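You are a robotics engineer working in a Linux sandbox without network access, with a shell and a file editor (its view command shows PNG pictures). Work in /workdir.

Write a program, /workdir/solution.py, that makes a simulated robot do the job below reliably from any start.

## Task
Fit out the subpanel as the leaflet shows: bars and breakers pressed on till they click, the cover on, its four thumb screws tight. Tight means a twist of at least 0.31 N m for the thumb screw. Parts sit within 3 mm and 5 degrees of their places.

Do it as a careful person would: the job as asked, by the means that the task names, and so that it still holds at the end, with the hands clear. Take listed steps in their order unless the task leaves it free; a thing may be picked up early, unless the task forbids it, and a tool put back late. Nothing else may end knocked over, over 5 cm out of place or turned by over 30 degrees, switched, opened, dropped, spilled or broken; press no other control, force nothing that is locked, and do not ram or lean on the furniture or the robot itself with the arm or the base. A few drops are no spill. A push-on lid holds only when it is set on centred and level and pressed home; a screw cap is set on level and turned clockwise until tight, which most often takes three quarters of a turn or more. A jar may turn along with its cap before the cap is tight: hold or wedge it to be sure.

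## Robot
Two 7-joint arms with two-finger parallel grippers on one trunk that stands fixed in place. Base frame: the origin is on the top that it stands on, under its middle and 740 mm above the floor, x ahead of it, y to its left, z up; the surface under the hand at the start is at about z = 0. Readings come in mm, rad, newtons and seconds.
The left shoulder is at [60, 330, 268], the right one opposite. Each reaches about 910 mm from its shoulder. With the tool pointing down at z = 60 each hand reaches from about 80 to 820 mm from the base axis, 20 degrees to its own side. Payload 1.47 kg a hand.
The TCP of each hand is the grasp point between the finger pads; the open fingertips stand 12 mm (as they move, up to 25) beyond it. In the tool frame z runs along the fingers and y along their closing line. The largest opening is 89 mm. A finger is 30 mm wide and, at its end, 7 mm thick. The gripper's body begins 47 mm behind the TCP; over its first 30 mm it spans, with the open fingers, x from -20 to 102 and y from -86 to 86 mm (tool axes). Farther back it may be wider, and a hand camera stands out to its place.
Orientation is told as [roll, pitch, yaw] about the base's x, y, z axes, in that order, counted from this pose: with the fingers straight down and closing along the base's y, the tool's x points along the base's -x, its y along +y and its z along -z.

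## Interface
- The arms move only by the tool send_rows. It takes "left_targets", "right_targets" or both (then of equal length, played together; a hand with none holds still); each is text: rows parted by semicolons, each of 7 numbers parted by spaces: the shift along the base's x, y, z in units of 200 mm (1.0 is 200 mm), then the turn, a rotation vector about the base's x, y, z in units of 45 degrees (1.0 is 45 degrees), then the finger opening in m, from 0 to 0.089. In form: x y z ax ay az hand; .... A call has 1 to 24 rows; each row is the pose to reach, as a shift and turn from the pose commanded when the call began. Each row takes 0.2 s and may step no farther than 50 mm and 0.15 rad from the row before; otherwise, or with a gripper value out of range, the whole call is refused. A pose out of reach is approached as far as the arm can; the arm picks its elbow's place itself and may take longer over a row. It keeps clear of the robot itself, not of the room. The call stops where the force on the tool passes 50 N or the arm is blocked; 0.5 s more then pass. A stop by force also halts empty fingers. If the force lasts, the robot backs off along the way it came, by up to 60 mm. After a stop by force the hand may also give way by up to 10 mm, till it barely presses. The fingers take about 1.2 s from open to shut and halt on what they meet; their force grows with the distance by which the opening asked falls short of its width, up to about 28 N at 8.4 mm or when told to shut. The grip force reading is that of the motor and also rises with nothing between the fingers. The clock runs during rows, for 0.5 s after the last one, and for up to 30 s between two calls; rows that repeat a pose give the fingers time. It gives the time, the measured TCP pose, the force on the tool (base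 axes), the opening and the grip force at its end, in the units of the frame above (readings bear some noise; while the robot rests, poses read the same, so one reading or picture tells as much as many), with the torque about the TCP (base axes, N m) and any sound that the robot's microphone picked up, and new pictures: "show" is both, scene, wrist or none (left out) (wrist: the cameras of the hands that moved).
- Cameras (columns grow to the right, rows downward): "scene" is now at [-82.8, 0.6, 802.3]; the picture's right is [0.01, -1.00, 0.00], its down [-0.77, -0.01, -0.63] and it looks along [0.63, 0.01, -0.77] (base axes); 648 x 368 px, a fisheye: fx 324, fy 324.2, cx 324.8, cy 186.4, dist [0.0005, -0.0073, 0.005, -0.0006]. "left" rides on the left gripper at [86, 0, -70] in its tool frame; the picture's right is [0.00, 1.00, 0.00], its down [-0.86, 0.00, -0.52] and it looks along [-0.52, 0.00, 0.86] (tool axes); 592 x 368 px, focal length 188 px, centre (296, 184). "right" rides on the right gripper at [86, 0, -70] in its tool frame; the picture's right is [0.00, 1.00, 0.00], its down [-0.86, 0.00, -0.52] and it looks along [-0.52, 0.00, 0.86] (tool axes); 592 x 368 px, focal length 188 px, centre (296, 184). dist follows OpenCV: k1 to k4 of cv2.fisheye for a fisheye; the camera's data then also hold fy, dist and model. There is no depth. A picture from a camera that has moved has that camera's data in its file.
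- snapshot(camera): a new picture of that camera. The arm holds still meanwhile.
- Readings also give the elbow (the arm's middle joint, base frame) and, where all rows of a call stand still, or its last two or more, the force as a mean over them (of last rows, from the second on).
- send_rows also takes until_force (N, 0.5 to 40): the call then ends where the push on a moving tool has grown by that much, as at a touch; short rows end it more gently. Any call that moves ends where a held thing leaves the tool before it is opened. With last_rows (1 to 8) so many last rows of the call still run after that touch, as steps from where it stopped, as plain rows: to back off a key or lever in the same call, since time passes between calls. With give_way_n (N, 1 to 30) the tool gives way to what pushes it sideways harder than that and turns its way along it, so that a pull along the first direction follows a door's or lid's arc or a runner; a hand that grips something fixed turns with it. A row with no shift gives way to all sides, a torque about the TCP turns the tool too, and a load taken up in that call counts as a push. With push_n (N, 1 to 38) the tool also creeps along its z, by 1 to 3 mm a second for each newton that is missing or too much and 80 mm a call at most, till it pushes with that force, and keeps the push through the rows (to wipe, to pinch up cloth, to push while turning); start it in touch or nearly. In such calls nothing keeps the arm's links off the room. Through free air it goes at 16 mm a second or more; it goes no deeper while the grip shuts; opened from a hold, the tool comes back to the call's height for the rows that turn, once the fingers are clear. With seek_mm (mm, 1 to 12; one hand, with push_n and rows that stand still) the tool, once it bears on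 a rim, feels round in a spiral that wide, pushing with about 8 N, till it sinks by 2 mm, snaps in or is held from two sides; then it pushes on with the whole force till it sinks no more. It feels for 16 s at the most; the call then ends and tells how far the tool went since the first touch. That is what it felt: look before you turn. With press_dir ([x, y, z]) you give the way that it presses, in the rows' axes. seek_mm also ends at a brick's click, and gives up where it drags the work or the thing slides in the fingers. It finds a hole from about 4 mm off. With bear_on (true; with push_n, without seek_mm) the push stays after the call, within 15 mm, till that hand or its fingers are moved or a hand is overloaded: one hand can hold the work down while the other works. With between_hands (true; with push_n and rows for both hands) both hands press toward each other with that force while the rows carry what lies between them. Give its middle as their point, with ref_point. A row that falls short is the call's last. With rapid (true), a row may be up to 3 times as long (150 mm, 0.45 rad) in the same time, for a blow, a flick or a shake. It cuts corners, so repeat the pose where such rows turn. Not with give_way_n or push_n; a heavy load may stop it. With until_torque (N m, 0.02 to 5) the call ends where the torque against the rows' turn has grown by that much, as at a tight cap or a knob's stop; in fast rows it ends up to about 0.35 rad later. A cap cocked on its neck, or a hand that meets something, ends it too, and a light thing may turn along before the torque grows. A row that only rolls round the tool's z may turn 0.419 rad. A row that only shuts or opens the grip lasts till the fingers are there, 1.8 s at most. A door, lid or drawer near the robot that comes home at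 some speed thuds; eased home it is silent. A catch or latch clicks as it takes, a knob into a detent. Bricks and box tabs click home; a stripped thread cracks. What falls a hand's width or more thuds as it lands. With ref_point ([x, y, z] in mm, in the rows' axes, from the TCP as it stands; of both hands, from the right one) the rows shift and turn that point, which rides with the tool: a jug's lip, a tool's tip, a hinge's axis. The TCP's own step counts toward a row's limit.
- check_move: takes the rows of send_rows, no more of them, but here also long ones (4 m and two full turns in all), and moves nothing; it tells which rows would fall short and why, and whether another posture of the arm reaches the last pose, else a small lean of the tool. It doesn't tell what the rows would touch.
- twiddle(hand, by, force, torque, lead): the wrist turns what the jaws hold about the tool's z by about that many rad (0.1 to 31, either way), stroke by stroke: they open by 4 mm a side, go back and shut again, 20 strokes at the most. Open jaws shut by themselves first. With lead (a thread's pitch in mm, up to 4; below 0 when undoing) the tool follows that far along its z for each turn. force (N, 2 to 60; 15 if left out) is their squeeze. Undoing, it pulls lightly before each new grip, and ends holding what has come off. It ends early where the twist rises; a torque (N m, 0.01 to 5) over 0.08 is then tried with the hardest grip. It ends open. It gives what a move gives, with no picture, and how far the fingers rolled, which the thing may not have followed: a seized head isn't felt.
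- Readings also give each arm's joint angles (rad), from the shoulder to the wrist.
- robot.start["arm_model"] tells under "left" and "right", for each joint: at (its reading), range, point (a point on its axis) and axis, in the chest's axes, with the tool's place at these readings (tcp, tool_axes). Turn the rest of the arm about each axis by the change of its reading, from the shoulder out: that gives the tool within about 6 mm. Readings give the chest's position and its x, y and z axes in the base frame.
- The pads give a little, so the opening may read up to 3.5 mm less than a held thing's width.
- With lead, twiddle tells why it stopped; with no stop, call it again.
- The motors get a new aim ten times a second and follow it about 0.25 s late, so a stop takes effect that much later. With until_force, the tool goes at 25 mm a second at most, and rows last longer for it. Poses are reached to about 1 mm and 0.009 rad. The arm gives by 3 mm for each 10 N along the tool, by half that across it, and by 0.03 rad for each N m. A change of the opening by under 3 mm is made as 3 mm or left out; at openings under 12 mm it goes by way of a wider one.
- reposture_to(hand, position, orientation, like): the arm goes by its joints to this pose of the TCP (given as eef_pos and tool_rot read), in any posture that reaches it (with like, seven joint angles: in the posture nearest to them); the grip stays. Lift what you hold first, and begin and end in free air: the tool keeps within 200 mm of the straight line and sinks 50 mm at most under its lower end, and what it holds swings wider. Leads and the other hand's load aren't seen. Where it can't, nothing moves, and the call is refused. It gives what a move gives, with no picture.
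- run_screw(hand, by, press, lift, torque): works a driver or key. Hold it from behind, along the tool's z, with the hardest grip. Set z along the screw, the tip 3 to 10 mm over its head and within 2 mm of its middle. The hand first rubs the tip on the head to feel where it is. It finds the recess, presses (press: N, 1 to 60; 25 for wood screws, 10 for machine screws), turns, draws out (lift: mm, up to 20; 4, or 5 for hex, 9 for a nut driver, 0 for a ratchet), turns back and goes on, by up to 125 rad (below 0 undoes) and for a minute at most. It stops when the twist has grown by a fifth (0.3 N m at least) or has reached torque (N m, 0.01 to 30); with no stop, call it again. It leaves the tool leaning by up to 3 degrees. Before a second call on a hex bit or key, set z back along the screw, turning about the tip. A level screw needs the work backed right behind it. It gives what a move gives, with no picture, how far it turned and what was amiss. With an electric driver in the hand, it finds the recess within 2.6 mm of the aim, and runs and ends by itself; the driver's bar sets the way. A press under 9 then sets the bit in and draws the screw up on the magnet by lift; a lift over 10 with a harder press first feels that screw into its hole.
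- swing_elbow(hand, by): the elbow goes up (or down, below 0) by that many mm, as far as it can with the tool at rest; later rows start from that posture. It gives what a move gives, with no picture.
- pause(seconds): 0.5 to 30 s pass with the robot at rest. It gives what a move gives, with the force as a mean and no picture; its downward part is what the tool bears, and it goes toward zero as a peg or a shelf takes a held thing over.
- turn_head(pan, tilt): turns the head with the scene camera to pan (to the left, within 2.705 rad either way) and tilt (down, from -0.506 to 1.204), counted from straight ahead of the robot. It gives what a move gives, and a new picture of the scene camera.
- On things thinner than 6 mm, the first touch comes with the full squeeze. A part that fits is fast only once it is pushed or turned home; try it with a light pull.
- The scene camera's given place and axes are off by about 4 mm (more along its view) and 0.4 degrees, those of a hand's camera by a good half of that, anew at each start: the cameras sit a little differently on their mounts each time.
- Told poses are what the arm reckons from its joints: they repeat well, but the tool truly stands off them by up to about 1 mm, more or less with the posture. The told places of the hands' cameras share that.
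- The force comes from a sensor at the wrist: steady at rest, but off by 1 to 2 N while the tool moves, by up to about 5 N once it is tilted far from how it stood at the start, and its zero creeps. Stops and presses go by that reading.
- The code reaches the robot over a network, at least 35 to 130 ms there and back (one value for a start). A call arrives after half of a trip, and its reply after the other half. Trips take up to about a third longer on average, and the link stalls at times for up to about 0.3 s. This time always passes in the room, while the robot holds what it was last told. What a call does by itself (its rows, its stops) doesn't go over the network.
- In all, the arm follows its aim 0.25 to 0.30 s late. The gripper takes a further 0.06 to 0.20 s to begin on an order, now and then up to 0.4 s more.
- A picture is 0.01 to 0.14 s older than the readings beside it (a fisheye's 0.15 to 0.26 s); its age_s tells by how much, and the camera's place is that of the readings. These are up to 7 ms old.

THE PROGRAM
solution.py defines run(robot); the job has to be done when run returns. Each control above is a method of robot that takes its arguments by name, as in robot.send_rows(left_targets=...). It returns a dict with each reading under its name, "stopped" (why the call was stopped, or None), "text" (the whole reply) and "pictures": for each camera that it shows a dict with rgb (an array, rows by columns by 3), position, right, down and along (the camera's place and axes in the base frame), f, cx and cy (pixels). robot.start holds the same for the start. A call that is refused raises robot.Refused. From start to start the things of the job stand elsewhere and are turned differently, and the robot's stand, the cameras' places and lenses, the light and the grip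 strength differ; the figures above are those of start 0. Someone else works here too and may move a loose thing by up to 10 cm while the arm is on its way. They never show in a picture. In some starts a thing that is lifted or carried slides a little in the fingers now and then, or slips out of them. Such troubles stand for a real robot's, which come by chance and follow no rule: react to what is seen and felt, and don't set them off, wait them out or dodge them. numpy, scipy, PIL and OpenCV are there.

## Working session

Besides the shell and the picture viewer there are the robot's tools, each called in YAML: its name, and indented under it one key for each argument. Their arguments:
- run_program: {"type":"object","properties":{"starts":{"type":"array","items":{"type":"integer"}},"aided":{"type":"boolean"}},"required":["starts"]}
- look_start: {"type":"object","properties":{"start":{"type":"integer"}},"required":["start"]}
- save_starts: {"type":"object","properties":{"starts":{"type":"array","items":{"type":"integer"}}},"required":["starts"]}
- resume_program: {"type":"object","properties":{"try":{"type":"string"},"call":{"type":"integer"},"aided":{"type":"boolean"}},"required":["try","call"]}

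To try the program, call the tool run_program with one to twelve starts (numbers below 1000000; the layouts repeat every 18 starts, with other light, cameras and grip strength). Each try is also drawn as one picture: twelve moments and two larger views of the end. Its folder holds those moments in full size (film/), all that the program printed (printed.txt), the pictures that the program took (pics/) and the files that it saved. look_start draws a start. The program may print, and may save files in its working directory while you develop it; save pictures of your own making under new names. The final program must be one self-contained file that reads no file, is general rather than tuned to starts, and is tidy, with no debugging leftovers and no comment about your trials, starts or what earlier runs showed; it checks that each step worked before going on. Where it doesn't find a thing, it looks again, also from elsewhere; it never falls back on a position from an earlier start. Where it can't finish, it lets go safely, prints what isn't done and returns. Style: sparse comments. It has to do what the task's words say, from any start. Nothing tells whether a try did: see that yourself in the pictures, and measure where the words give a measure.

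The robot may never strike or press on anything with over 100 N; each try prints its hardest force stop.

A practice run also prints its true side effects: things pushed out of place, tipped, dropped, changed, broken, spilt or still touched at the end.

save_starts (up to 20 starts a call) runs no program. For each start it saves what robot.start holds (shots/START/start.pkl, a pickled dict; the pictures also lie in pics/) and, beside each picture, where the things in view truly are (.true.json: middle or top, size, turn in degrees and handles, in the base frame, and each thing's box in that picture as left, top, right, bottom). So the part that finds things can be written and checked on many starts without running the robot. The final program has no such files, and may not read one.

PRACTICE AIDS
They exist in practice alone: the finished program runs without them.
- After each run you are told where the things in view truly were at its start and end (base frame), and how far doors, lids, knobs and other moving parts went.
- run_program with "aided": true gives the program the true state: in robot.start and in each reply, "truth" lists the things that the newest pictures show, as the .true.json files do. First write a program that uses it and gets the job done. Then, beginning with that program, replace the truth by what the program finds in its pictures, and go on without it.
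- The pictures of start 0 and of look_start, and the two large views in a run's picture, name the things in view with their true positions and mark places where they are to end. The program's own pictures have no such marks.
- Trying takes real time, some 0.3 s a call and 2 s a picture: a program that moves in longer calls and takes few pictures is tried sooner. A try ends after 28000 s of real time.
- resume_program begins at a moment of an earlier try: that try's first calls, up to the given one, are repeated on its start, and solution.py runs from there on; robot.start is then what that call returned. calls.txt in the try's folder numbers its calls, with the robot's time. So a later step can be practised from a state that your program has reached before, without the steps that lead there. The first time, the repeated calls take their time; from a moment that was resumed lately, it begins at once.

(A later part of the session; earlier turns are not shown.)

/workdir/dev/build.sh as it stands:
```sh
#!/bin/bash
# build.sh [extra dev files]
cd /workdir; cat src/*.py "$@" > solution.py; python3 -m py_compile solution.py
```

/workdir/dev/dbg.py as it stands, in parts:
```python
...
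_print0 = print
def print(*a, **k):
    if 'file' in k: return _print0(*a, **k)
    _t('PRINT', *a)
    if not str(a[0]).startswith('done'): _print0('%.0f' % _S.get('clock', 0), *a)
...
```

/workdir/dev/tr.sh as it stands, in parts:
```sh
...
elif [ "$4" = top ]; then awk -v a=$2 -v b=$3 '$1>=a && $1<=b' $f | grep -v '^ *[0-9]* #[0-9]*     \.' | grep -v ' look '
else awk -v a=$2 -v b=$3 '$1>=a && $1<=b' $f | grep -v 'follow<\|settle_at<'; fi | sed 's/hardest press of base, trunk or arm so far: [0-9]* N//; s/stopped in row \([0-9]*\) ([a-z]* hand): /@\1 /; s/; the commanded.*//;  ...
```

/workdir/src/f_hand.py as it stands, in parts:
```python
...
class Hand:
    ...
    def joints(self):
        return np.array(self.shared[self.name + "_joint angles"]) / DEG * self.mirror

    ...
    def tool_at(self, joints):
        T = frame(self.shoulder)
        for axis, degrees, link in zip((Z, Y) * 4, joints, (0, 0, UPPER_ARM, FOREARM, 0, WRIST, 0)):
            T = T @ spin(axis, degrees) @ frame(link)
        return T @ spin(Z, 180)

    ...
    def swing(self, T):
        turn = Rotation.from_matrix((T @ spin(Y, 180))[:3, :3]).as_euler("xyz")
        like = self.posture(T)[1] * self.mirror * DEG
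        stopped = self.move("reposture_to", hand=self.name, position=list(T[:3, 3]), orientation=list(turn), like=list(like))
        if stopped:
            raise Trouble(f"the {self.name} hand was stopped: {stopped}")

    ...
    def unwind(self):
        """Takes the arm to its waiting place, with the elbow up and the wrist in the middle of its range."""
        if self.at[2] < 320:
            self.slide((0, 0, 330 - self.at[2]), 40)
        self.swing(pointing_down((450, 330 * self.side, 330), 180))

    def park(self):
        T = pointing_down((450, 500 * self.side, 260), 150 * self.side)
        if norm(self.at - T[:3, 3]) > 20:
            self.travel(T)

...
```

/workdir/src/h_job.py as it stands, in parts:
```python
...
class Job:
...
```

```bash
cd /workdir && grep "^[RSM] " runs/016_start7/trace.txt | sed 's/  */ /g; s/-0\. /0 /g; s/0\.\([1-9]\)/.\1/g; s/\. / /g'; grep -c leant runs/016_start7/trace.txt
```

```text
R (560, 330, 250) dq 22.0 dt 1.3 calls 1 err [-.1 -.1 -1.3] [ .1 .2 -.1] J [ -1 5 1 107 0 68 0.] strain .72
R (560, 310, 250) dq 2.0 dt 1.0 calls 1 err [ .1 -.4 0 ] [ .2 0 -.1] J [ -3 5 0 107 0 68 -2.] strain .72
R (560, 330, 140) dq 91.0 dt 2.6 calls 1 err [ .1 .6 -.1] [.1 .1 .1] J [ 4 12 -4 118 1 51 89.] strain .76
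R (500, -60, 140) dq 131.0 dt 3.4 calls 1 err [-.2 -.5 -.2] [.1 .1 .2] J [-40 28 -2 95 1 58 -42.] strain .79
R (500, -60, 140) dq 180.0 dt 4.3 calls 1 err [ .2 0 -.3] [-.1 0 .1] J [-41 27 -1 95 1 58 138.] strain .94
R (660, 400, 140) dq 191.0 dt 4.6 calls 1 err [ .2 .7 -.3] [0 0 0.] J [ 6 30 1 90 -1 59 -53.] strain .88
R (470, 215, 120) dq 79.0 dt 4.6 calls 3 err [.2 .1 .4] [0 0 0.] J [ -39 27 1 110 42 88 -131.] strain .89
R (600, 300, 120) dq 251.0 dt 9.4 calls 5 err [.1 .2 .2] [.1 .1 .1] J [ 17 35 0 99 -56 79 120.] strain .91
R (500, 0, 140) dq 77.0 dt 3.9 calls 3 err [ 0 -.1 .4] [ .1 .2 0 ] J [-35 21 -2 105 1 55 42.] strain .74
S [0 1 0.]
S [ 0 .1 .1 .4 .4 .4 .4 .6 .4 .4 .4 .6 .5 .4 .4 .4 .4 .4 -.2 -.1 -.1 -.1 -.1 -.2]
S [ .1 .1 .1 1 .9 .9 .9 1.9 1.8 1.8 1.8 2.9 2.8 1.5 1.6 1.6 1.6 1.6 .5 .6 .6 .6 .6 -.3]
S [ 0 0 0 -.1 0 0 0 -.3 -.4 -.4 -.4 -.6 -.5 -.3 -.4 -.4 -.4 -.4 -.3 -.4 -.4 -.4 -.4 -.2]
S [1 0 0.]
S [ 0 0 1 .9 .9 1.2 1.2 2.3 2.2 2.2 2.2 2.2 2.2 2.2 2.2 2.2 2.2 1.3 1.4 1.4 1.3 1.4 -.1 .1]
S [ 0 0 -.3 -.2 -.3 .8 .7 .5 .5 .5 .5 .5 .5 .5 .5 .5 .5 .7 .7 .7 .7 .7 -.1 -.1]
S [-.2 -.1 -.2 -.3 -.3 -.3 -.2 -.2 -.2 -.2 -.2 -.2 -.2 -.2 -.2 -.2 -.2 -.5 -.4 -.4 -.4 -.4 -.5 -.4]
S [0 0 1.]
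S [-.1 -.1 -.1 -.1 -.2 -.2 -.1 -.1 -.1 -.1 -.1 -.1 -.1 -.1 -.1 -.1 -.1 -.1 -.2 -.2 -.2 -.2 -.1 -.1]
S [0 0 .2 .3 .2 .2 .3 0 .1 0 0 0 .1 .1 .1 .1 .1 .1 .3 .2 .2 .3 .3 .2]
S [-.1 -.1 1.2 1.1 1.1 1.1 1.1 2.2 2.1 2.1 2.1 2.1 2.1 2.1 2.1 2.1 2.1 2.1 .8 1 .9 .9 .9 -.3]
M swing
M [ .1 -.2 .1 -.5 .4 -.3 -.2 -.2 -.2 .5]
M [-.3 .3 -.3 .1 0 .2 .5 .3 .3 0 ]
M [ .4 -.7 .3 .3 0 0 -.3 -.7 .1 -.3]
M [-.1 -.3 0 -.2 .2 -.2 .1 .1 -.1 .2]
M [ .5 .4 -.1 0 -.1 -.3 .1 -.2 .1 .2]
M [-.3 0 -.6 0 -.3 -.3 -.3 -.1 -.2 .1]
M [ .2 -.2 .1 -.2 -.3 .1 -.1 0 .1 .3]
M [ .2 .3 -.1 .5 0 -.1 .2 .1 0 -.1]
M [-.5 -.4 .1 -.4 -.3 -.1 -.7 -.1 0 .1]
M rows
M [ .3 0 -.4 -.2 -.5 -.4 -.3 .1 -.6 .2]
M [ .3 -.2 .3 -.1 -.1 .2 -.4 .2 -.1 -.3]
M [-.2 0 -.1 .2 .4 -.2 0 0 .4 .5]
M [-.1 -.1 -.1 .1 0 -.2 -.3 -.1 .1 -.2]
M [ .3 .2 0 0 0 0 -.5 -.1 -.1 0 ]
M [ .1 .4 -.3 -.4 -.3 -.7 -.4 -.5 -.5 -.1]
M [-.3 -.1 0 -.3 -.2 .2 -.3 .1 -.1 -.2]
M [ .2 -.1 -.2 .2 .1 -.3 -.6 -.4 .1 -.2]
M [-.3 -.6 .2 -.3 -.4 -.3 -.1 -.7 -.7 -.6]
2
```

```bash
cd /workdir && grep -B2 leant runs/016_start7/trace.txt | sed 's/  */ /g' | cut -c1-220; head -4 runs/016_start7/trace.txt | sed 's/  */ /g'
```

```text
 22 #8 . l move<swing<travel [500.2 -60. 139.7] ln [-0. -0.] yaw 0 F [-0.2 0.1 0. ] op 88.9 J [ 41 27 1 95 -1 58 -138]
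R (500, -60, 140) dq 180.0 dt 4.3 calls 1 err [ 0.2 0. -0.3] [-0.1 -0. 0.1] J [-41. 27. -1. 95. 1. 58. 138.] strain 0.94
 26 #9 . l move<swing<travel [660.2 400.7 139.7] ln [-0. 0.] yaw -120 F [-0.2 0. -0.1] op 88.9 the left upper arm leant on something, up to 8 N J [-6 30 -1 90 1 59 53]
--
 35 #14 . l move<swing<travel [444. 230.2 149.2] ln [ 0. 39.] yaw 179 F [ 0.7 -0.7 0.1] op 88.9 J [ 9 23 2 101 6 94 8]
 37 #15 . l move<swing<travel [506.6 231.5 153.4] ln [-35. 30.] yaw 139 F [ 0.2 -0.5 1.4] op 88.9 J [ -4 27 1 99 31 90 -54]
 39 #16 . l move<swing<travel [599.4 300.3 135. ] ln [-58. -0.] yaw 106 F [-1.8 0.4 2.4] op 88.9 the left upper arm leant on something, up to 11 N J [ -18 33 0 100 55 80 -118]
 1 #1 . r move<slide<unwind [ 548.9 -329.8 330.8] ln [-0. -0.] yaw 0 F [-0.2 -0.1 -0.2] op 88.9 J [-102 -22 88 97 22 84 163]
 5 #2 . r move<swing<unwind [ 449.8 -330. 329.7] ln [-0. 0.] yaw -180 F [-0.1 -0.2 0. ] op 88.9 J [ 0 -17 0 118 0 79 0]
 9 #3 . l move<swing<unwind [450. 330. 330.] ln [ 0. -0.] yaw 180 F [-0.1 0. -0.1] op 88.9 J [ 1 -17 -1 118 -1 79 0]
 10 #4 . l move<swing<travel [559.9 329.9 248.7] ln [0. 0.] yaw 180 F [-0.2 0.1 -0.1] op 88.9 J [ 1 5 -1 107 0 68 0]
```

```bash
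cd /workdir && cat dev/k3.py; grep -o '"[a-z ]*leaflet[^}]*}' shots/7/pics/*scene*.true.json | head -3; python3 - <<'E'
import json,glob
d=json.load(open(glob.glob('/workdir/shots/7/pics/*scene*.true.json')[0])); print(str(d)[:600])
E
```

```text
import json,cv2,numpy as np
ims=[]
for s in range(18):
    c=json.load(open(f'shots/{s}/pics/000_scene.json')); im=cv2.imread(f'shots/{s}/pics/000_scene.png')
    xs,ys=np.meshgrid(np.arange(260,20,-1.),np.arange(360,-360,-1.),indexing='ij'); P=np.dstack([xs,ys,0*xs+254])-c['position']
    q=P@np.array([c['right'],c['down'],c['along']]).T; r=np.hypot(q[...,0],q[...,1]); th=np.arctan2(r,q[...,2]); k=c['dist']
    d=th*(1+k[0]*th**2+k[1]*th**4+k[2]*th**6+k[3]*th**8)/r
    o=cv2.remap(im,(c['cx']+c['fx' if 'fx' in c else 'f']*d*q[...,0]).astype('f'),(c['cy']+c['fy']*d*q[...,1]).astype('f'),cv2.INTER_LINEAR)
    for y in (200,-200,250,-250): cv2.line(o,(360-y,0),(360-y,240),(0,0,255),1)
    for x in (100,150): cv2.line(o,(0,260-x),(720,260-x),(0,0,255),1)
    cv2.putText(o,str(s),(340,20),0,.7,(0,255,255),2); ims.append(cv2.resize(o,None,fx=.7,fy=.7,interpolation=cv2.INTER_AREA))
cv2.imwrite('v/m.png',np.vstack([np.hstack(ims[i:i+3]) for i in range(0,18,3)]))
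{'time_s': 0.0, 'things': [{'name': 'dead front cover', 'centre': [385.0, -485.0, 38.0], 'size': [330.0, 200.0, 40.0], 'yaw': -154.0, 'tilt': 3, 'foot_top_z': [11.0, 65.0], 'handles': [[358.0, -430.0, 54.0], [413.0, -541.0, 49.0]], 'box': [376, 178, 491, 224]}, {'name': 'double breaker', 'centre': [362.0, 344.0, 51.0], 'size': [50.0, 74.0, 65.0], 'yaw': 99.0, 'tilt': 0, 'foot_top_z': [18.0, 83.0], 'box': [146, 239, 172, 274]}, {'name': 'plug-on breaker', 'centre': [505.0, 168.0, 51.0], 'size': [25.0, 74.0, 65.0], 'yaw': 99.0, 'tilt': 0, 'foot_top_z': [18.0, 83.0], 'box': [208, 192, 224, 220]},
```

```bash
cd /workdir && python3 dev/k3.py && cat > dev/t8.py <<'E'
import re as _re
def _run0(robot):
    job = Job(robot); L, R = job.left, job.right
    R.unwind(); L.unwind()
    def note(*a): _print0(*a, file=_F)
    def to(h, pan, j2):
        q = np.array([-h.side * pan, j2, 0, max(95 - j2, 40), 0, 180 - j2 - max(95 - j2, 40), 0.]); T = h.tool_at(q)
        h.swing(T); t = h.shared['text']; m = _re.search(r'leant on something, up to (\d+)', t)
        return int(m[1]) if m else 0
    for h, pans in ((L, (50, 40, 30, 20, 10, 0, -10, -20, -30, -40)), (R, (50, 35, 20, 5))):
        (R if h is L else L).park()
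        for pan in pans:
            to(h, pan, 5); out = 'free'
            for j2 in range(12, 64, 3):
                f = to(h, pan, j2)
                if f: out = 'J %s F %d' % (h.joints[:3].round(), f); break
            to(h, pan, 5); _print0(h.name, pan, out)
        h.unwind()
E
dev/build.sh dev/dbg.py dev/t8.py
```

```text
(no output)
```

View /workdir/v/m.png

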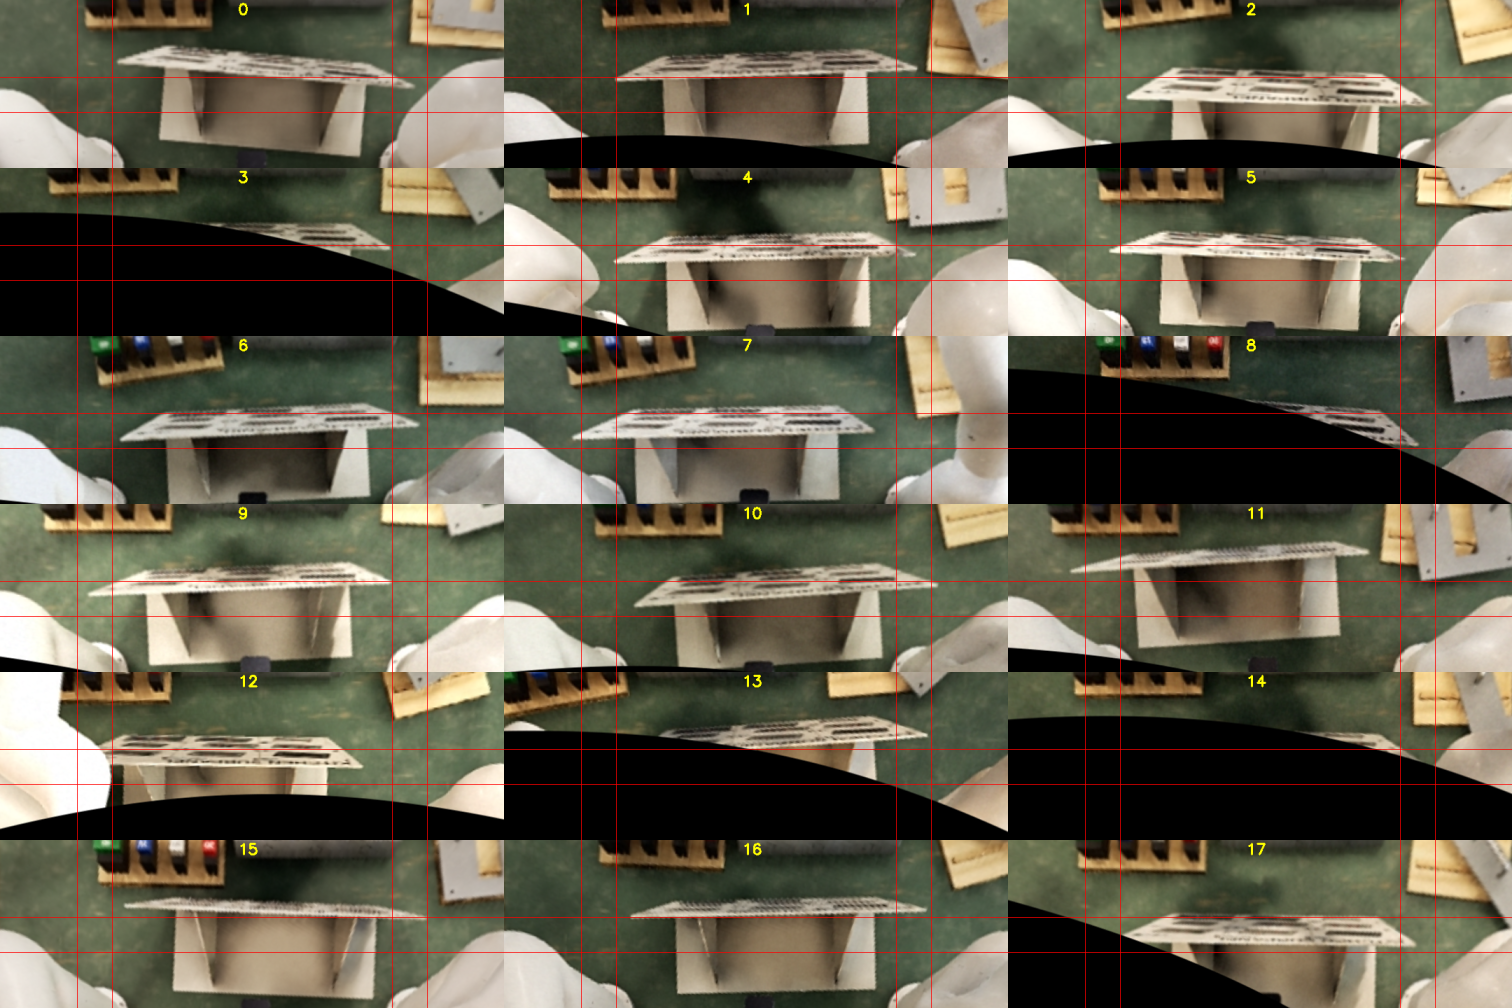

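run_program:
  starts: [7,9,11,2]
  aided: true

```text
start 7: the program ran to its end; ended at 240 s after 211 calls; force stops 0; side effects: none; picture: runs/017_start7/film.png
truly, at the start (base frame, mm): dead front cover middle [385.0, -485.0, 38.0], turned -154.0 degrees; double breaker middle [362.0, 344.0, 51.0], turned 99.0 degrees; plug-on breaker middle [505.0, 168.0, 51.0], turned 99.0 degrees; plug-on breaker middle [472.0, 381.0, 51.0], turned 99.0 degrees; plug-on breaker middle [392.0, 150.0, 51.0], turned 99.0 degrees; plug-on breaker middle [497.0, 221.0, 51.0], turned 99.0 degrees; plug-on breaker middle [382.0, 212.0, 51.0], turned 99.0 degrees; plug-on breaker middle [481.0, 328.0, 51.0], turned 99.0 degrees; plug-on breaker middle [489.0, 274.0, 51.0], turned 99.0 degrees; plug-on breaker middle [372.0, 274.0, 51.0], turned 99.0 degrees; neutral bar middle [636.0, 339.0, 24.0], turned -97.0 degrees; ground bar middle [634.0, 232.0, 24.0], turned 99.0 degrees; thumb screw middle [689.0, 119.0, 14.0], turned 166.0 degrees; thumb screw middle [577.0, 258.0, 21.0], turned 99.0 degrees; thumb screw middle [568.0, 317.0, 21.0], turned 99.0 degrees; thumb screw middle [559.0, 376.0, 21.0], turned 99.0 degrees
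truly, at the end (base frame, mm): dead front cover middle [385.0, -485.0, 38.0], turned -154.0 degrees; double breaker middle [362.0, 344.0, 51.0], turned 99.0 degrees; plug-on breaker middle [505.0, 168.0, 51.0], turned 99.0 degrees; plug-on breaker middle [472.0, 381.0, 51.0], turned 99.0 degrees; plug-on breaker middle [392.0, 150.0, 51.0], turned 99.0 degrees; plug-on breaker middle [497.0, 221.0, 51.0], turned 99.0 degrees; plug-on breaker middle [382.0, 212.0, 51.0], turned 99.0 degrees; plug-on breaker middle [481.0, 328.0, 51.0], turned 99.0 degrees; plug-on breaker middle [489.0, 274.0, 51.0], turned 99.0 degrees; plug-on breaker middle [372.0, 274.0, 51.0], turned 99.0 degrees; neutral bar middle [636.0, 339.0, 24.0], turned -97.0 degrees; ground bar middle [634.0, 232.0, 24.0], turned 99.0 degrees; thumb screw middle [689.0, 119.0, 14.0], turned 166.0 degrees; thumb screw middle [577.0, 258.0, 21.0], turned 99.0 degrees; thumb screw middle [568.0, 317.0, 21.0], turned 99.0 degrees; thumb screw middle [559.0, 376.0, 21.0], turned 99.0 degrees
left 50 J [-49.  60.  -3.] F 19
left 40 J [-40.  57.  -1.] F 25
left 30 J [-30.  54.  -1.] F 21
left 20 J [-21.  54.   2.] F 20
left 10 J [-10.  48.  -0.] F 10
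left 0 J [-0. 30.  0.] F 7
left -10 J [10. 27.  0.] F 4
left -20 J [20. 12. -0.] F 4
left -30 J [29. 30.  1.] F 5
left -40 J [39. 30.  1.] F 7
right 50 free
right 35 free
right 20 free
right 5 free
end 240.4 calls 211 pics 0 cpu 1

start 9: the program ran to its end; ended at 300 s after 265 calls; force stops 0; side effects: none; picture: runs/017_start9/film.png
truly, at the start (base frame, mm): dead front cover middle [523.0, -439.0, 38.0], turned 17.0 degrees; double breaker middle [403.0, 393.0, 51.0], turned 90.0 degrees; plug-on breaker middle [518.0, 197.0, 51.0], turned 90.0 degrees; plug-on breaker middle [518.0, 413.0, 51.0], turned 90.0 degrees; plug-on breaker middle [403.0, 197.0, 51.0], turned 90.0 degrees; plug-on breaker middle [518.0, 251.0, 51.0], turned 90.0 degrees; plug-on breaker middle [403.0, 260.0, 51.0], turned 90.0 degrees; plug-on breaker middle [518.0, 359.0, 51.0], turned 90.0 degrees; plug-on breaker middle [518.0, 305.0, 51.0], turned 90.0 degrees; plug-on breaker middle [403.0, 323.0, 51.0], turned 90.0 degrees; neutral bar middle [655.0, 369.0, 24.0], turned 90.0 degrees; ground bar middle [655.0, 241.0, 24.0], turned 90.0 degrees; thumb screw middle [603.0, 215.0, 21.0], turned 90.0 degrees; thumb screw middle [603.0, 275.0, 21.0], turned 90.0 degrees; thumb screw middle [674.0, 495.0, 14.0], turned -76.0 degrees; thumb screw middle [603.0, 395.0, 21.0], turned 90.0 degrees
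truly, at the end (base frame, mm): dead front cover middle [523.0, -439.0, 38.0], turned 17.0 degrees; double breaker middle [403.0, 393.0, 51.0], turned 90.0 degrees; plug-on breaker middle [518.0, 197.0, 51.0], turned 90.0 degrees; plug-on breaker middle [518.0, 413.0, 51.0], turned 90.0 degrees; plug-on breaker middle [403.0, 197.0, 51.0], turned 90.0 degrees; plug-on breaker middle [518.0, 251.0, 51.0], turned 90.0 degrees; plug-on breaker middle [403.0, 260.0, 51.0], turned 90.0 degrees; plug-on breaker middle [518.0, 359.0, 51.0], turned 90.0 degrees; plug-on breaker middle [518.0, 305.0, 51.0], turned 90.0 degrees; plug-on breaker middle [403.0, 323.0, 51.0], turned 90.0 degrees; neutral bar middle [655.0, 369.0, 24.0], turned 90.0 degrees; ground bar middle [655.0, 241.0, 24.0], turned 90.0 degrees; thumb screw middle [603.0, 215.0, 21.0], turned 90.0 degrees; thumb screw middle [603.0, 275.0, 21.0], turned 90.0 degrees; thumb screw middle [674.0, 495.0, 14.0], turned -76.0 degrees; thumb screw middle [603.0, 395.0, 21.0], turned 90.0 degrees
left 50 free
left 40 J [-40.  58.  -1.] F 13
left 30 J [-31.  55.   2.] F 17
left 20 J [-20.  54.  -1.] F 14
left 10 J [-10.  57.  -0.] F 22
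left 0 J [-0. 48.  0.] F 13
left -10 J [10. 54.  1.] F 15
left -20 J [20. 54.  1.] F 4
left -30 free
left -40 free
right 50 free
right 35 free
right 20 J [20. 60.  1.] F 12
right 5 free
end 300.0 calls 265 pics 0 cpu 2

start 11: the program ran to its end; ended at 277 s after 258 calls; force stops 0; side effects: none; picture: runs/017_start11/film.png
truly, at the start (base frame, mm): dead front cover middle [424.0, -394.0, 38.0], turned -171.0 degrees; double breaker middle [403.0, 393.0, 51.0], turned 90.0 degrees; plug-on breaker middle [518.0, 197.0, 51.0], turned 90.0 degrees; plug-on breaker middle [518.0, 413.0, 51.0], turned 90.0 degrees; plug-on breaker middle [403.0, 197.0, 51.0], turned 90.0 degrees; plug-on breaker middle [518.0, 251.0, 51.0], turned 90.0 degrees; plug-on breaker middle [403.0, 260.0, 51.0], turned 90.0 degrees; plug-on breaker middle [518.0, 359.0, 51.0], turned 90.0 degrees; plug-on breaker middle [518.0, 305.0, 51.0], turned 90.0 degrees; plug-on breaker middle [403.0, 323.0, 51.0], turned 90.0 degrees; neutral bar middle [655.0, 369.0, 24.0], turned 90.0 degrees; ground bar middle [655.0, 241.0, 24.0], turned 90.0 degrees; thumb screw middle [617.0, 143.0, 14.0], turned 165.0 degrees; thumb screw middle [587.0, 446.0, 9.0], turned 108.0 degrees; thumb screw middle [603.0, 396.0, 21.0], turned -20.0 degrees; thumb screw middle [690.0, 418.0, 14.0], turned -5.0 degrees
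truly, at the end (base frame, mm): dead front cover middle [424.0, -394.0, 38.0], turned -171.0 degrees; double breaker middle [403.0, 393.0, 51.0], turned 90.0 degrees; plug-on breaker middle [518.0, 197.0, 51.0], turned 90.0 degrees; plug-on breaker middle [518.0, 413.0, 51.0], turned 90.0 degrees; plug-on breaker middle [403.0, 197.0, 51.0], turned 90.0 degrees; plug-on breaker middle [518.0, 251.0, 51.0], turned 90.0 degrees; plug-on breaker middle [403.0, 260.0, 51.0], turned 90.0 degrees; plug-on breaker middle [518.0, 359.0, 51.0], turned 90.0 degrees; plug-on breaker middle [518.0, 305.0, 51.0], turned 90.0 degrees; plug-on breaker middle [403.0, 323.0, 51.0], turned 90.0 degrees; neutral bar middle [655.0, 369.0, 24.0], turned 90.0 degrees; ground bar middle [655.0, 241.0, 24.0], turned 90.0 degrees; thumb screw middle [617.0, 143.0, 14.0], turned 165.0 degrees; thumb screw middle [587.0, 446.0, 9.0], turned 108.0 degrees; thumb screw middle [603.0, 396.0, 21.0], turned -20.0 degrees; thumb screw middle [690.0, 418.0, 14.0], turned -5.0 degrees
left 50 free
left 40 free
left 30 free
left 20 J [-21.  60.   1.] F 13
left 10 J [-10.  57.  -0.] F 22
left 0 J [ 0. 54. -0.] F 19
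left -10 J [10. 54.  1.] F 12
left -20 J [20. 54.  0.] F 13
left -30 J [30. 45.  1.] F 13
left -40 J [39. 30.  1.] F 6
right 50 free
right 35 free
right 20 free
right 5 free
end 277.0 calls 258 pics 0 cpu 1

start 2: the program ran to its end; ended at 324 s after 287 calls; force stops 0; side effects: none; picture: runs/017_start2/film.png
truly, at the start (base frame, mm): dead front cover middle [465.0, -549.0, 38.0], turned -137.0 degrees; double breaker middle [403.0, 281.0, 51.0], turned 97.0 degrees; plug-on breaker middle [540.0, 100.0, 51.0], turned 97.0 degrees; plug-on breaker middle [515.0, 315.0, 51.0], turned 97.0 degrees; plug-on breaker middle [426.0, 87.0, 51.0], turned 97.0 degrees; plug-on breaker middle [534.0, 154.0, 51.0], turned 97.0 degrees; plug-on breaker middle [419.0, 149.0, 51.0], turned 97.0 degrees; plug-on breaker middle [521.0, 261.0, 51.0], turned 97.0 degrees; plug-on breaker middle [528.0, 208.0, 51.0], turned 97.0 degrees; plug-on breaker middle [411.0, 212.0, 51.0], turned 97.0 degrees; neutral bar middle [700.0, 361.0, 6.0], turned 122.0 degrees; ground bar middle [695.0, 91.0, 20.0], turned -33.0 degrees; thumb screw middle [623.0, 128.0, 21.0], turned 97.0 degrees; thumb screw middle [632.0, 29.0, 14.0], turned 176.0 degrees; thumb screw middle [608.0, 247.0, 21.0], turned 97.0 degrees; thumb screw middle [601.0, 307.0, 21.0], turned 97.0 degrees
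truly, at the end (base frame, mm): dead front cover middle [465.0, -549.0, 38.0], turned -137.0 degrees; double breaker middle [403.0, 281.0, 51.0], turned 97.0 degrees; plug-on breaker middle [540.0, 100.0, 51.0], turned 97.0 degrees; plug-on breaker middle [515.0, 315.0, 51.0], turned 97.0 degrees; plug-on breaker middle [426.0, 87.0, 51.0], turned 97.0 degrees; plug-on breaker middle [534.0, 154.0, 51.0], turned 97.0 degrees; plug-on breaker middle [419.0, 149.0, 51.0], turned 97.0 degrees; plug-on breaker middle [521.0, 261.0, 51.0], turned 97.0 degrees; plug-on breaker middle [528.0, 208.0, 51.0], turned 97.0 degrees; plug-on breaker middle [411.0, 212.0, 51.0], turned 97.0 degrees; neutral bar middle [700.0, 361.0, 6.0], turned 122.0 degrees; ground bar middle [695.0, 91.0, 20.0], turned -33.0 degrees; thumb screw middle [623.0, 128.0, 21.0], turned 97.0 degrees; thumb screw middle [632.0, 29.0, 14.0], turned 176.0 degrees; thumb screw middle [608.0, 247.0, 21.0], turned 97.0 degrees; thumb screw middle [601.0, 307.0, 21.0], turned 97.0 degrees
left 50 free
left 40 free
left 30 free
left 20 free
left 10 free
left 0 free
left -10 free
left -20 free
left -30 free
left -40 free
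right 50 free
right 35 J [35. 63.  1.] F 24
right 20 free
right 5 J [ 5. 60. -0.] F 28
end 323.7 calls 287 pics 0 cpu 2
```

```bash
cd /workdir
cat runs/012_start*/trace.txt | grep -o "heard: [a-z, ]*" | sed 's/ *hardest.*//; s/ stopped.*//' | sort | uniq -c; grep -h -o "twiddle.*\|tighten .*turn.*" runs/012_start7/trace.txt | sed 's/hardest press.*N//; s/  */ /g' | cut -c1-330 | head -8;  grep -h "tighten" runs/012_start0/trace.txt | grep -v "look\|fit\|<tighten" | sed 's/hardest press.*N//; s/  */ /g' | cut -c60-330 | head -8
```

```text
      6 heard: pop
      2 heard: pop, pop
     67 heard: snap
      1 heard: thud
tighten d [ 0. -0.1 0. ] turn [0. 0. 0.] m 0.65
tighten d [ 0. 0. -0.9] turn [0. 0. 0.] m 0.64
tighten d [ 0. -1.4 0. ] turn [0. 0. 0.] m 0.87
tighten d [ 0. 0. -1.5] turn [0. 0. 0.] m 0.81
tighten d [-3.3 0.3 0. ] turn [0. 0. 0.] m 0.65
tighten d [ 0. 0. -0.4] turn [0. 0. 0.] m 0.46
tighten d [-3.5 -1.3 0. ] turn [0. 0. 0.] m 0.71
tighten d [ 0. 0. -1.7] turn [0. 0. 0.] m 0.77
 -0 F [-0.2 -0.8 -0.2] op 37.5 fingers rolled: 19.897 strokes: 7
 100 F [ 0.2 -0.5 -0.2] op 37.5 fingers rolled: 5.376 strokes: 4 stopped: the twist at the wrist rose to the torque asked for
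```

```bash
cd /workdir && for r in runs/012_start*; do grep -A3 "heard: pop" $r/trace.txt | grep -v "look\|fit" | sed 's/hardest press.*N//; s/stopped in row \([0-9]*\) ([a-z]* hand): /@\1 /; s/; the commanded.*//; s/  */ /g; s/<carry//; s/ln \[[^]]*\]//' | cut -c1-130; done | head -44; grep -h "rolled" runs/012_start7/trace.txt | sed 's/hardest press.*N//; s/  */ /g' | cut -c1-210
```

```text
 681 #403 . l slide<lower<put [ 497.5 -105.8 92.6]  yaw 90 F [0.4 0.9 0.1] op 44.0 heard: pop @22 TOUCH
 682 #404 . l grip<release<put [ 497.5 -105.8 92.6]  yaw 90 F [ 0.1 0.8 -0.2] op 54.2 heard: snap
 683 #405 . l follow<rise<press_home [ 497.4 -105.5 129.4]  yaw 90 F [-0.1 0.3 -0.2] op 54.2
 686 #406 . l follow<travel<press_home [ 483.2 -107.3 128. ]  yaw 0 F [ 0.2 0.4 -0.1] op 0.0
--
2670 #1824 . l grip<release<put [416.4 29.9 97. ]  yaw 30 F [-0.2 0.3 -0.8] op 34.4 heard: pop, pop
2670 #1824 PLAN screw [413.8 27.9 51. ] tilt 0 yaw -74.8 -> [ 414.7 -268.1 51. ] tilt 0 yaw -74.8 right cost 7 w 25 op 37 rel 35 g
2672 #1825 . l follow<rise<travel<park [416.1 29.9 130.6]  yaw 30 F [-0.3 0.3 -0.5] op 34.4
2676 #1826 . l follow<travel<park<use [450.3 500.3 259.8]  yaw 150 F [-0.1 0.7 -0.8] op 34.4
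1093 #658 . r follow<travel<put_cover<install_cover [566.6 -73.4 140.3]  yaw 90 F [ 2. -3.4 -2.2] op 9.9 heard: pop
1094 #659 . r follow<settle_at<travel<put_cover [554.5 -53.7 133.2]  yaw 91 F [-0.6 0.2 -3.6] op 9.9
1095 #660 . r follow<settle_at<travel<put_cover [560. -62.2 137.3]  yaw 90 F [-0.2 0.4 -3.6] op 9.9
 397 #234 . r slide<lower<put [ 498.2 -130.8 94.3]  yaw -90 F [-0.3 0. -1.1] op 44.0 heard: pop @20 TOUCH
 398 #235 . r grip<release<put [ 498.6 -130.8 94.7]  yaw -90 F [ 0.1 -0.1 0.5] op 54.3 heard: snap
 399 #236 . r follow<rise<press_home [ 498.3 -130. 129.3]  yaw -90 F [0.1 0. 0. ] op 54.3
 402 #237 . r follow<travel<press_home [ 483.8 -134.3 128.2]  yaw 180 F [ 0.4 -0.1 0.2] op 0.0
--
 809 #506 . l slide<lower<put [498.4 39.3 95.2]  yaw 90 F [-0.5 -1.2 -0.9] op 44.0 heard: pop @20 TOUCH
 810 #507 . l grip<release<put [498.4 39.4 95.2]  yaw 90 F [-0.4 -0.7 -0.5] op 54.3 heard: snap
 812 #508 . l follow<rise<press_home [498. 39.6 132.2]  yaw 90 F [-0.4 -0.6 -0.8] op 54.3
 815 #509 . l follow<travel<press_home [484.4 44.4 128.4]  yaw 180 F [-0.6 -0.4 -0.6] op 0.0
 693 #410 . l slide<lower<put [ 498.3 -104. 93.6]  yaw -90 F [-0.3 -0.4 0.2] op 44.0 heard: pop @22 TOUCH
 694 #411 . l grip<release<put [ 498.3 -103.9 93.5]  yaw -90 F [-0.2 0.1 0.2] op 54.4 heard: snap
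 695 #412 . l follow<rise<press_home [ 498. -103.7 130. ]  yaw -90 F [0. 0.3 0.2] op 54.4
 700 #413 . l follow<travel<press_home [ 490.8 -105.3 128.7]  yaw 124 F [-0.2 0.3 0. ] op 0.0
--
 793 #485 . r slide<lower<put [498.3 -54.2 97.1]  yaw -90 F [-0.5 -1. -2.1] op 44.0 heard: pop @19 TOUCH
 794 #486 . r slide<put [498. -53.7 156.4]  yaw -90 F [-0.5 -0.7 -1.9] op 44.0 heard: snap
 794 #487 in_hand d [ 0. 0. -0.1] turn [ 0. 0.1 -0. ] m 0.44
--
 803 #495 . r slide<put [498.6 -59.1 155.9]  yaw -90 F [-0.4 -0.8 -2.4] op 44.0 heard: pop, pop
 804 #496 . r follow<rise<travel [498.1 -59. 176.1]  yaw -90 F [-0.4 -0.7 -2.4] op 44.0 heard: snap
 806 #497 . r follow<travel [366.3 219.8 175.8]  yaw -89 F [-0.1 -0.8 -2.1] op 44.0
 806 #497 PRINT blue: it does not go into its place; trying again
1101 #662 . r tighten [ 579.9 -217.8 90.4] ln [ 0. -1.] yaw 30 F [-0.4 0.2 -0.1] op 37.6 fingers rolled: 19.897 strokes: 7
1136 #663 . r tighten [ 580.3 -217.9 88.7] ln [-0. -0.] yaw 131 F [-0.2 0.4 0.2] op 36.3 fingers rolled: 5.445 strokes: 4 stopped: the twist at the wrist rose to the torque asked for
1264 #705 . l tighten [ 413.9 -219.2 90.7] ln [ 0. -0.] yaw -61 F [-0.6 -1.1 -0.5] op 37.6 the left upper arm leant on something, up to 39 N fingers rolled: 18.326 strokes: 7
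1312 #706 . l tighten [ 414.3 -219.7 90.5] ln [0. 0.] yaw 116 F [-0.7 -1.2 -0.4] op 37.6 fingers rolled: 7.016 strokes: 5 stopped: the twist at the wrist rose to the torque asked for
1475 #780 . l tighten [577.2 77.9 91.1] ln [ 0. -0.] yaw -31 F [-1.2 -1.5 -0.2] op 37.6 fingers rolled: 17.279 strokes: 7
1522 #781 . l tighten [577.3 78.4 90.1] ln [ 0. -1.] yaw 78 F [-1.3 -1.3 0. ] op 37.6 fingers rolled: 8.081 strokes: 5 stopped: the twist at the wrist rose to the torque asked for
1682 #865 . l tighten [411.7 76.4 92.2] ln [0. 0.] yaw -10 F [-1. -1.2 -0.5] op 37.6 fingers rolled: 17.977 strokes: 7
1729 #866 . l tighten [411.2 76.4 90.5] ln [ 1. -0.] yaw 90 F [-0.9 -1.4 -0.2] op 36.7 fingers rolled: 8.517 strokes: 5 stopped: the twist at the wrist rose to the torque asked for
```

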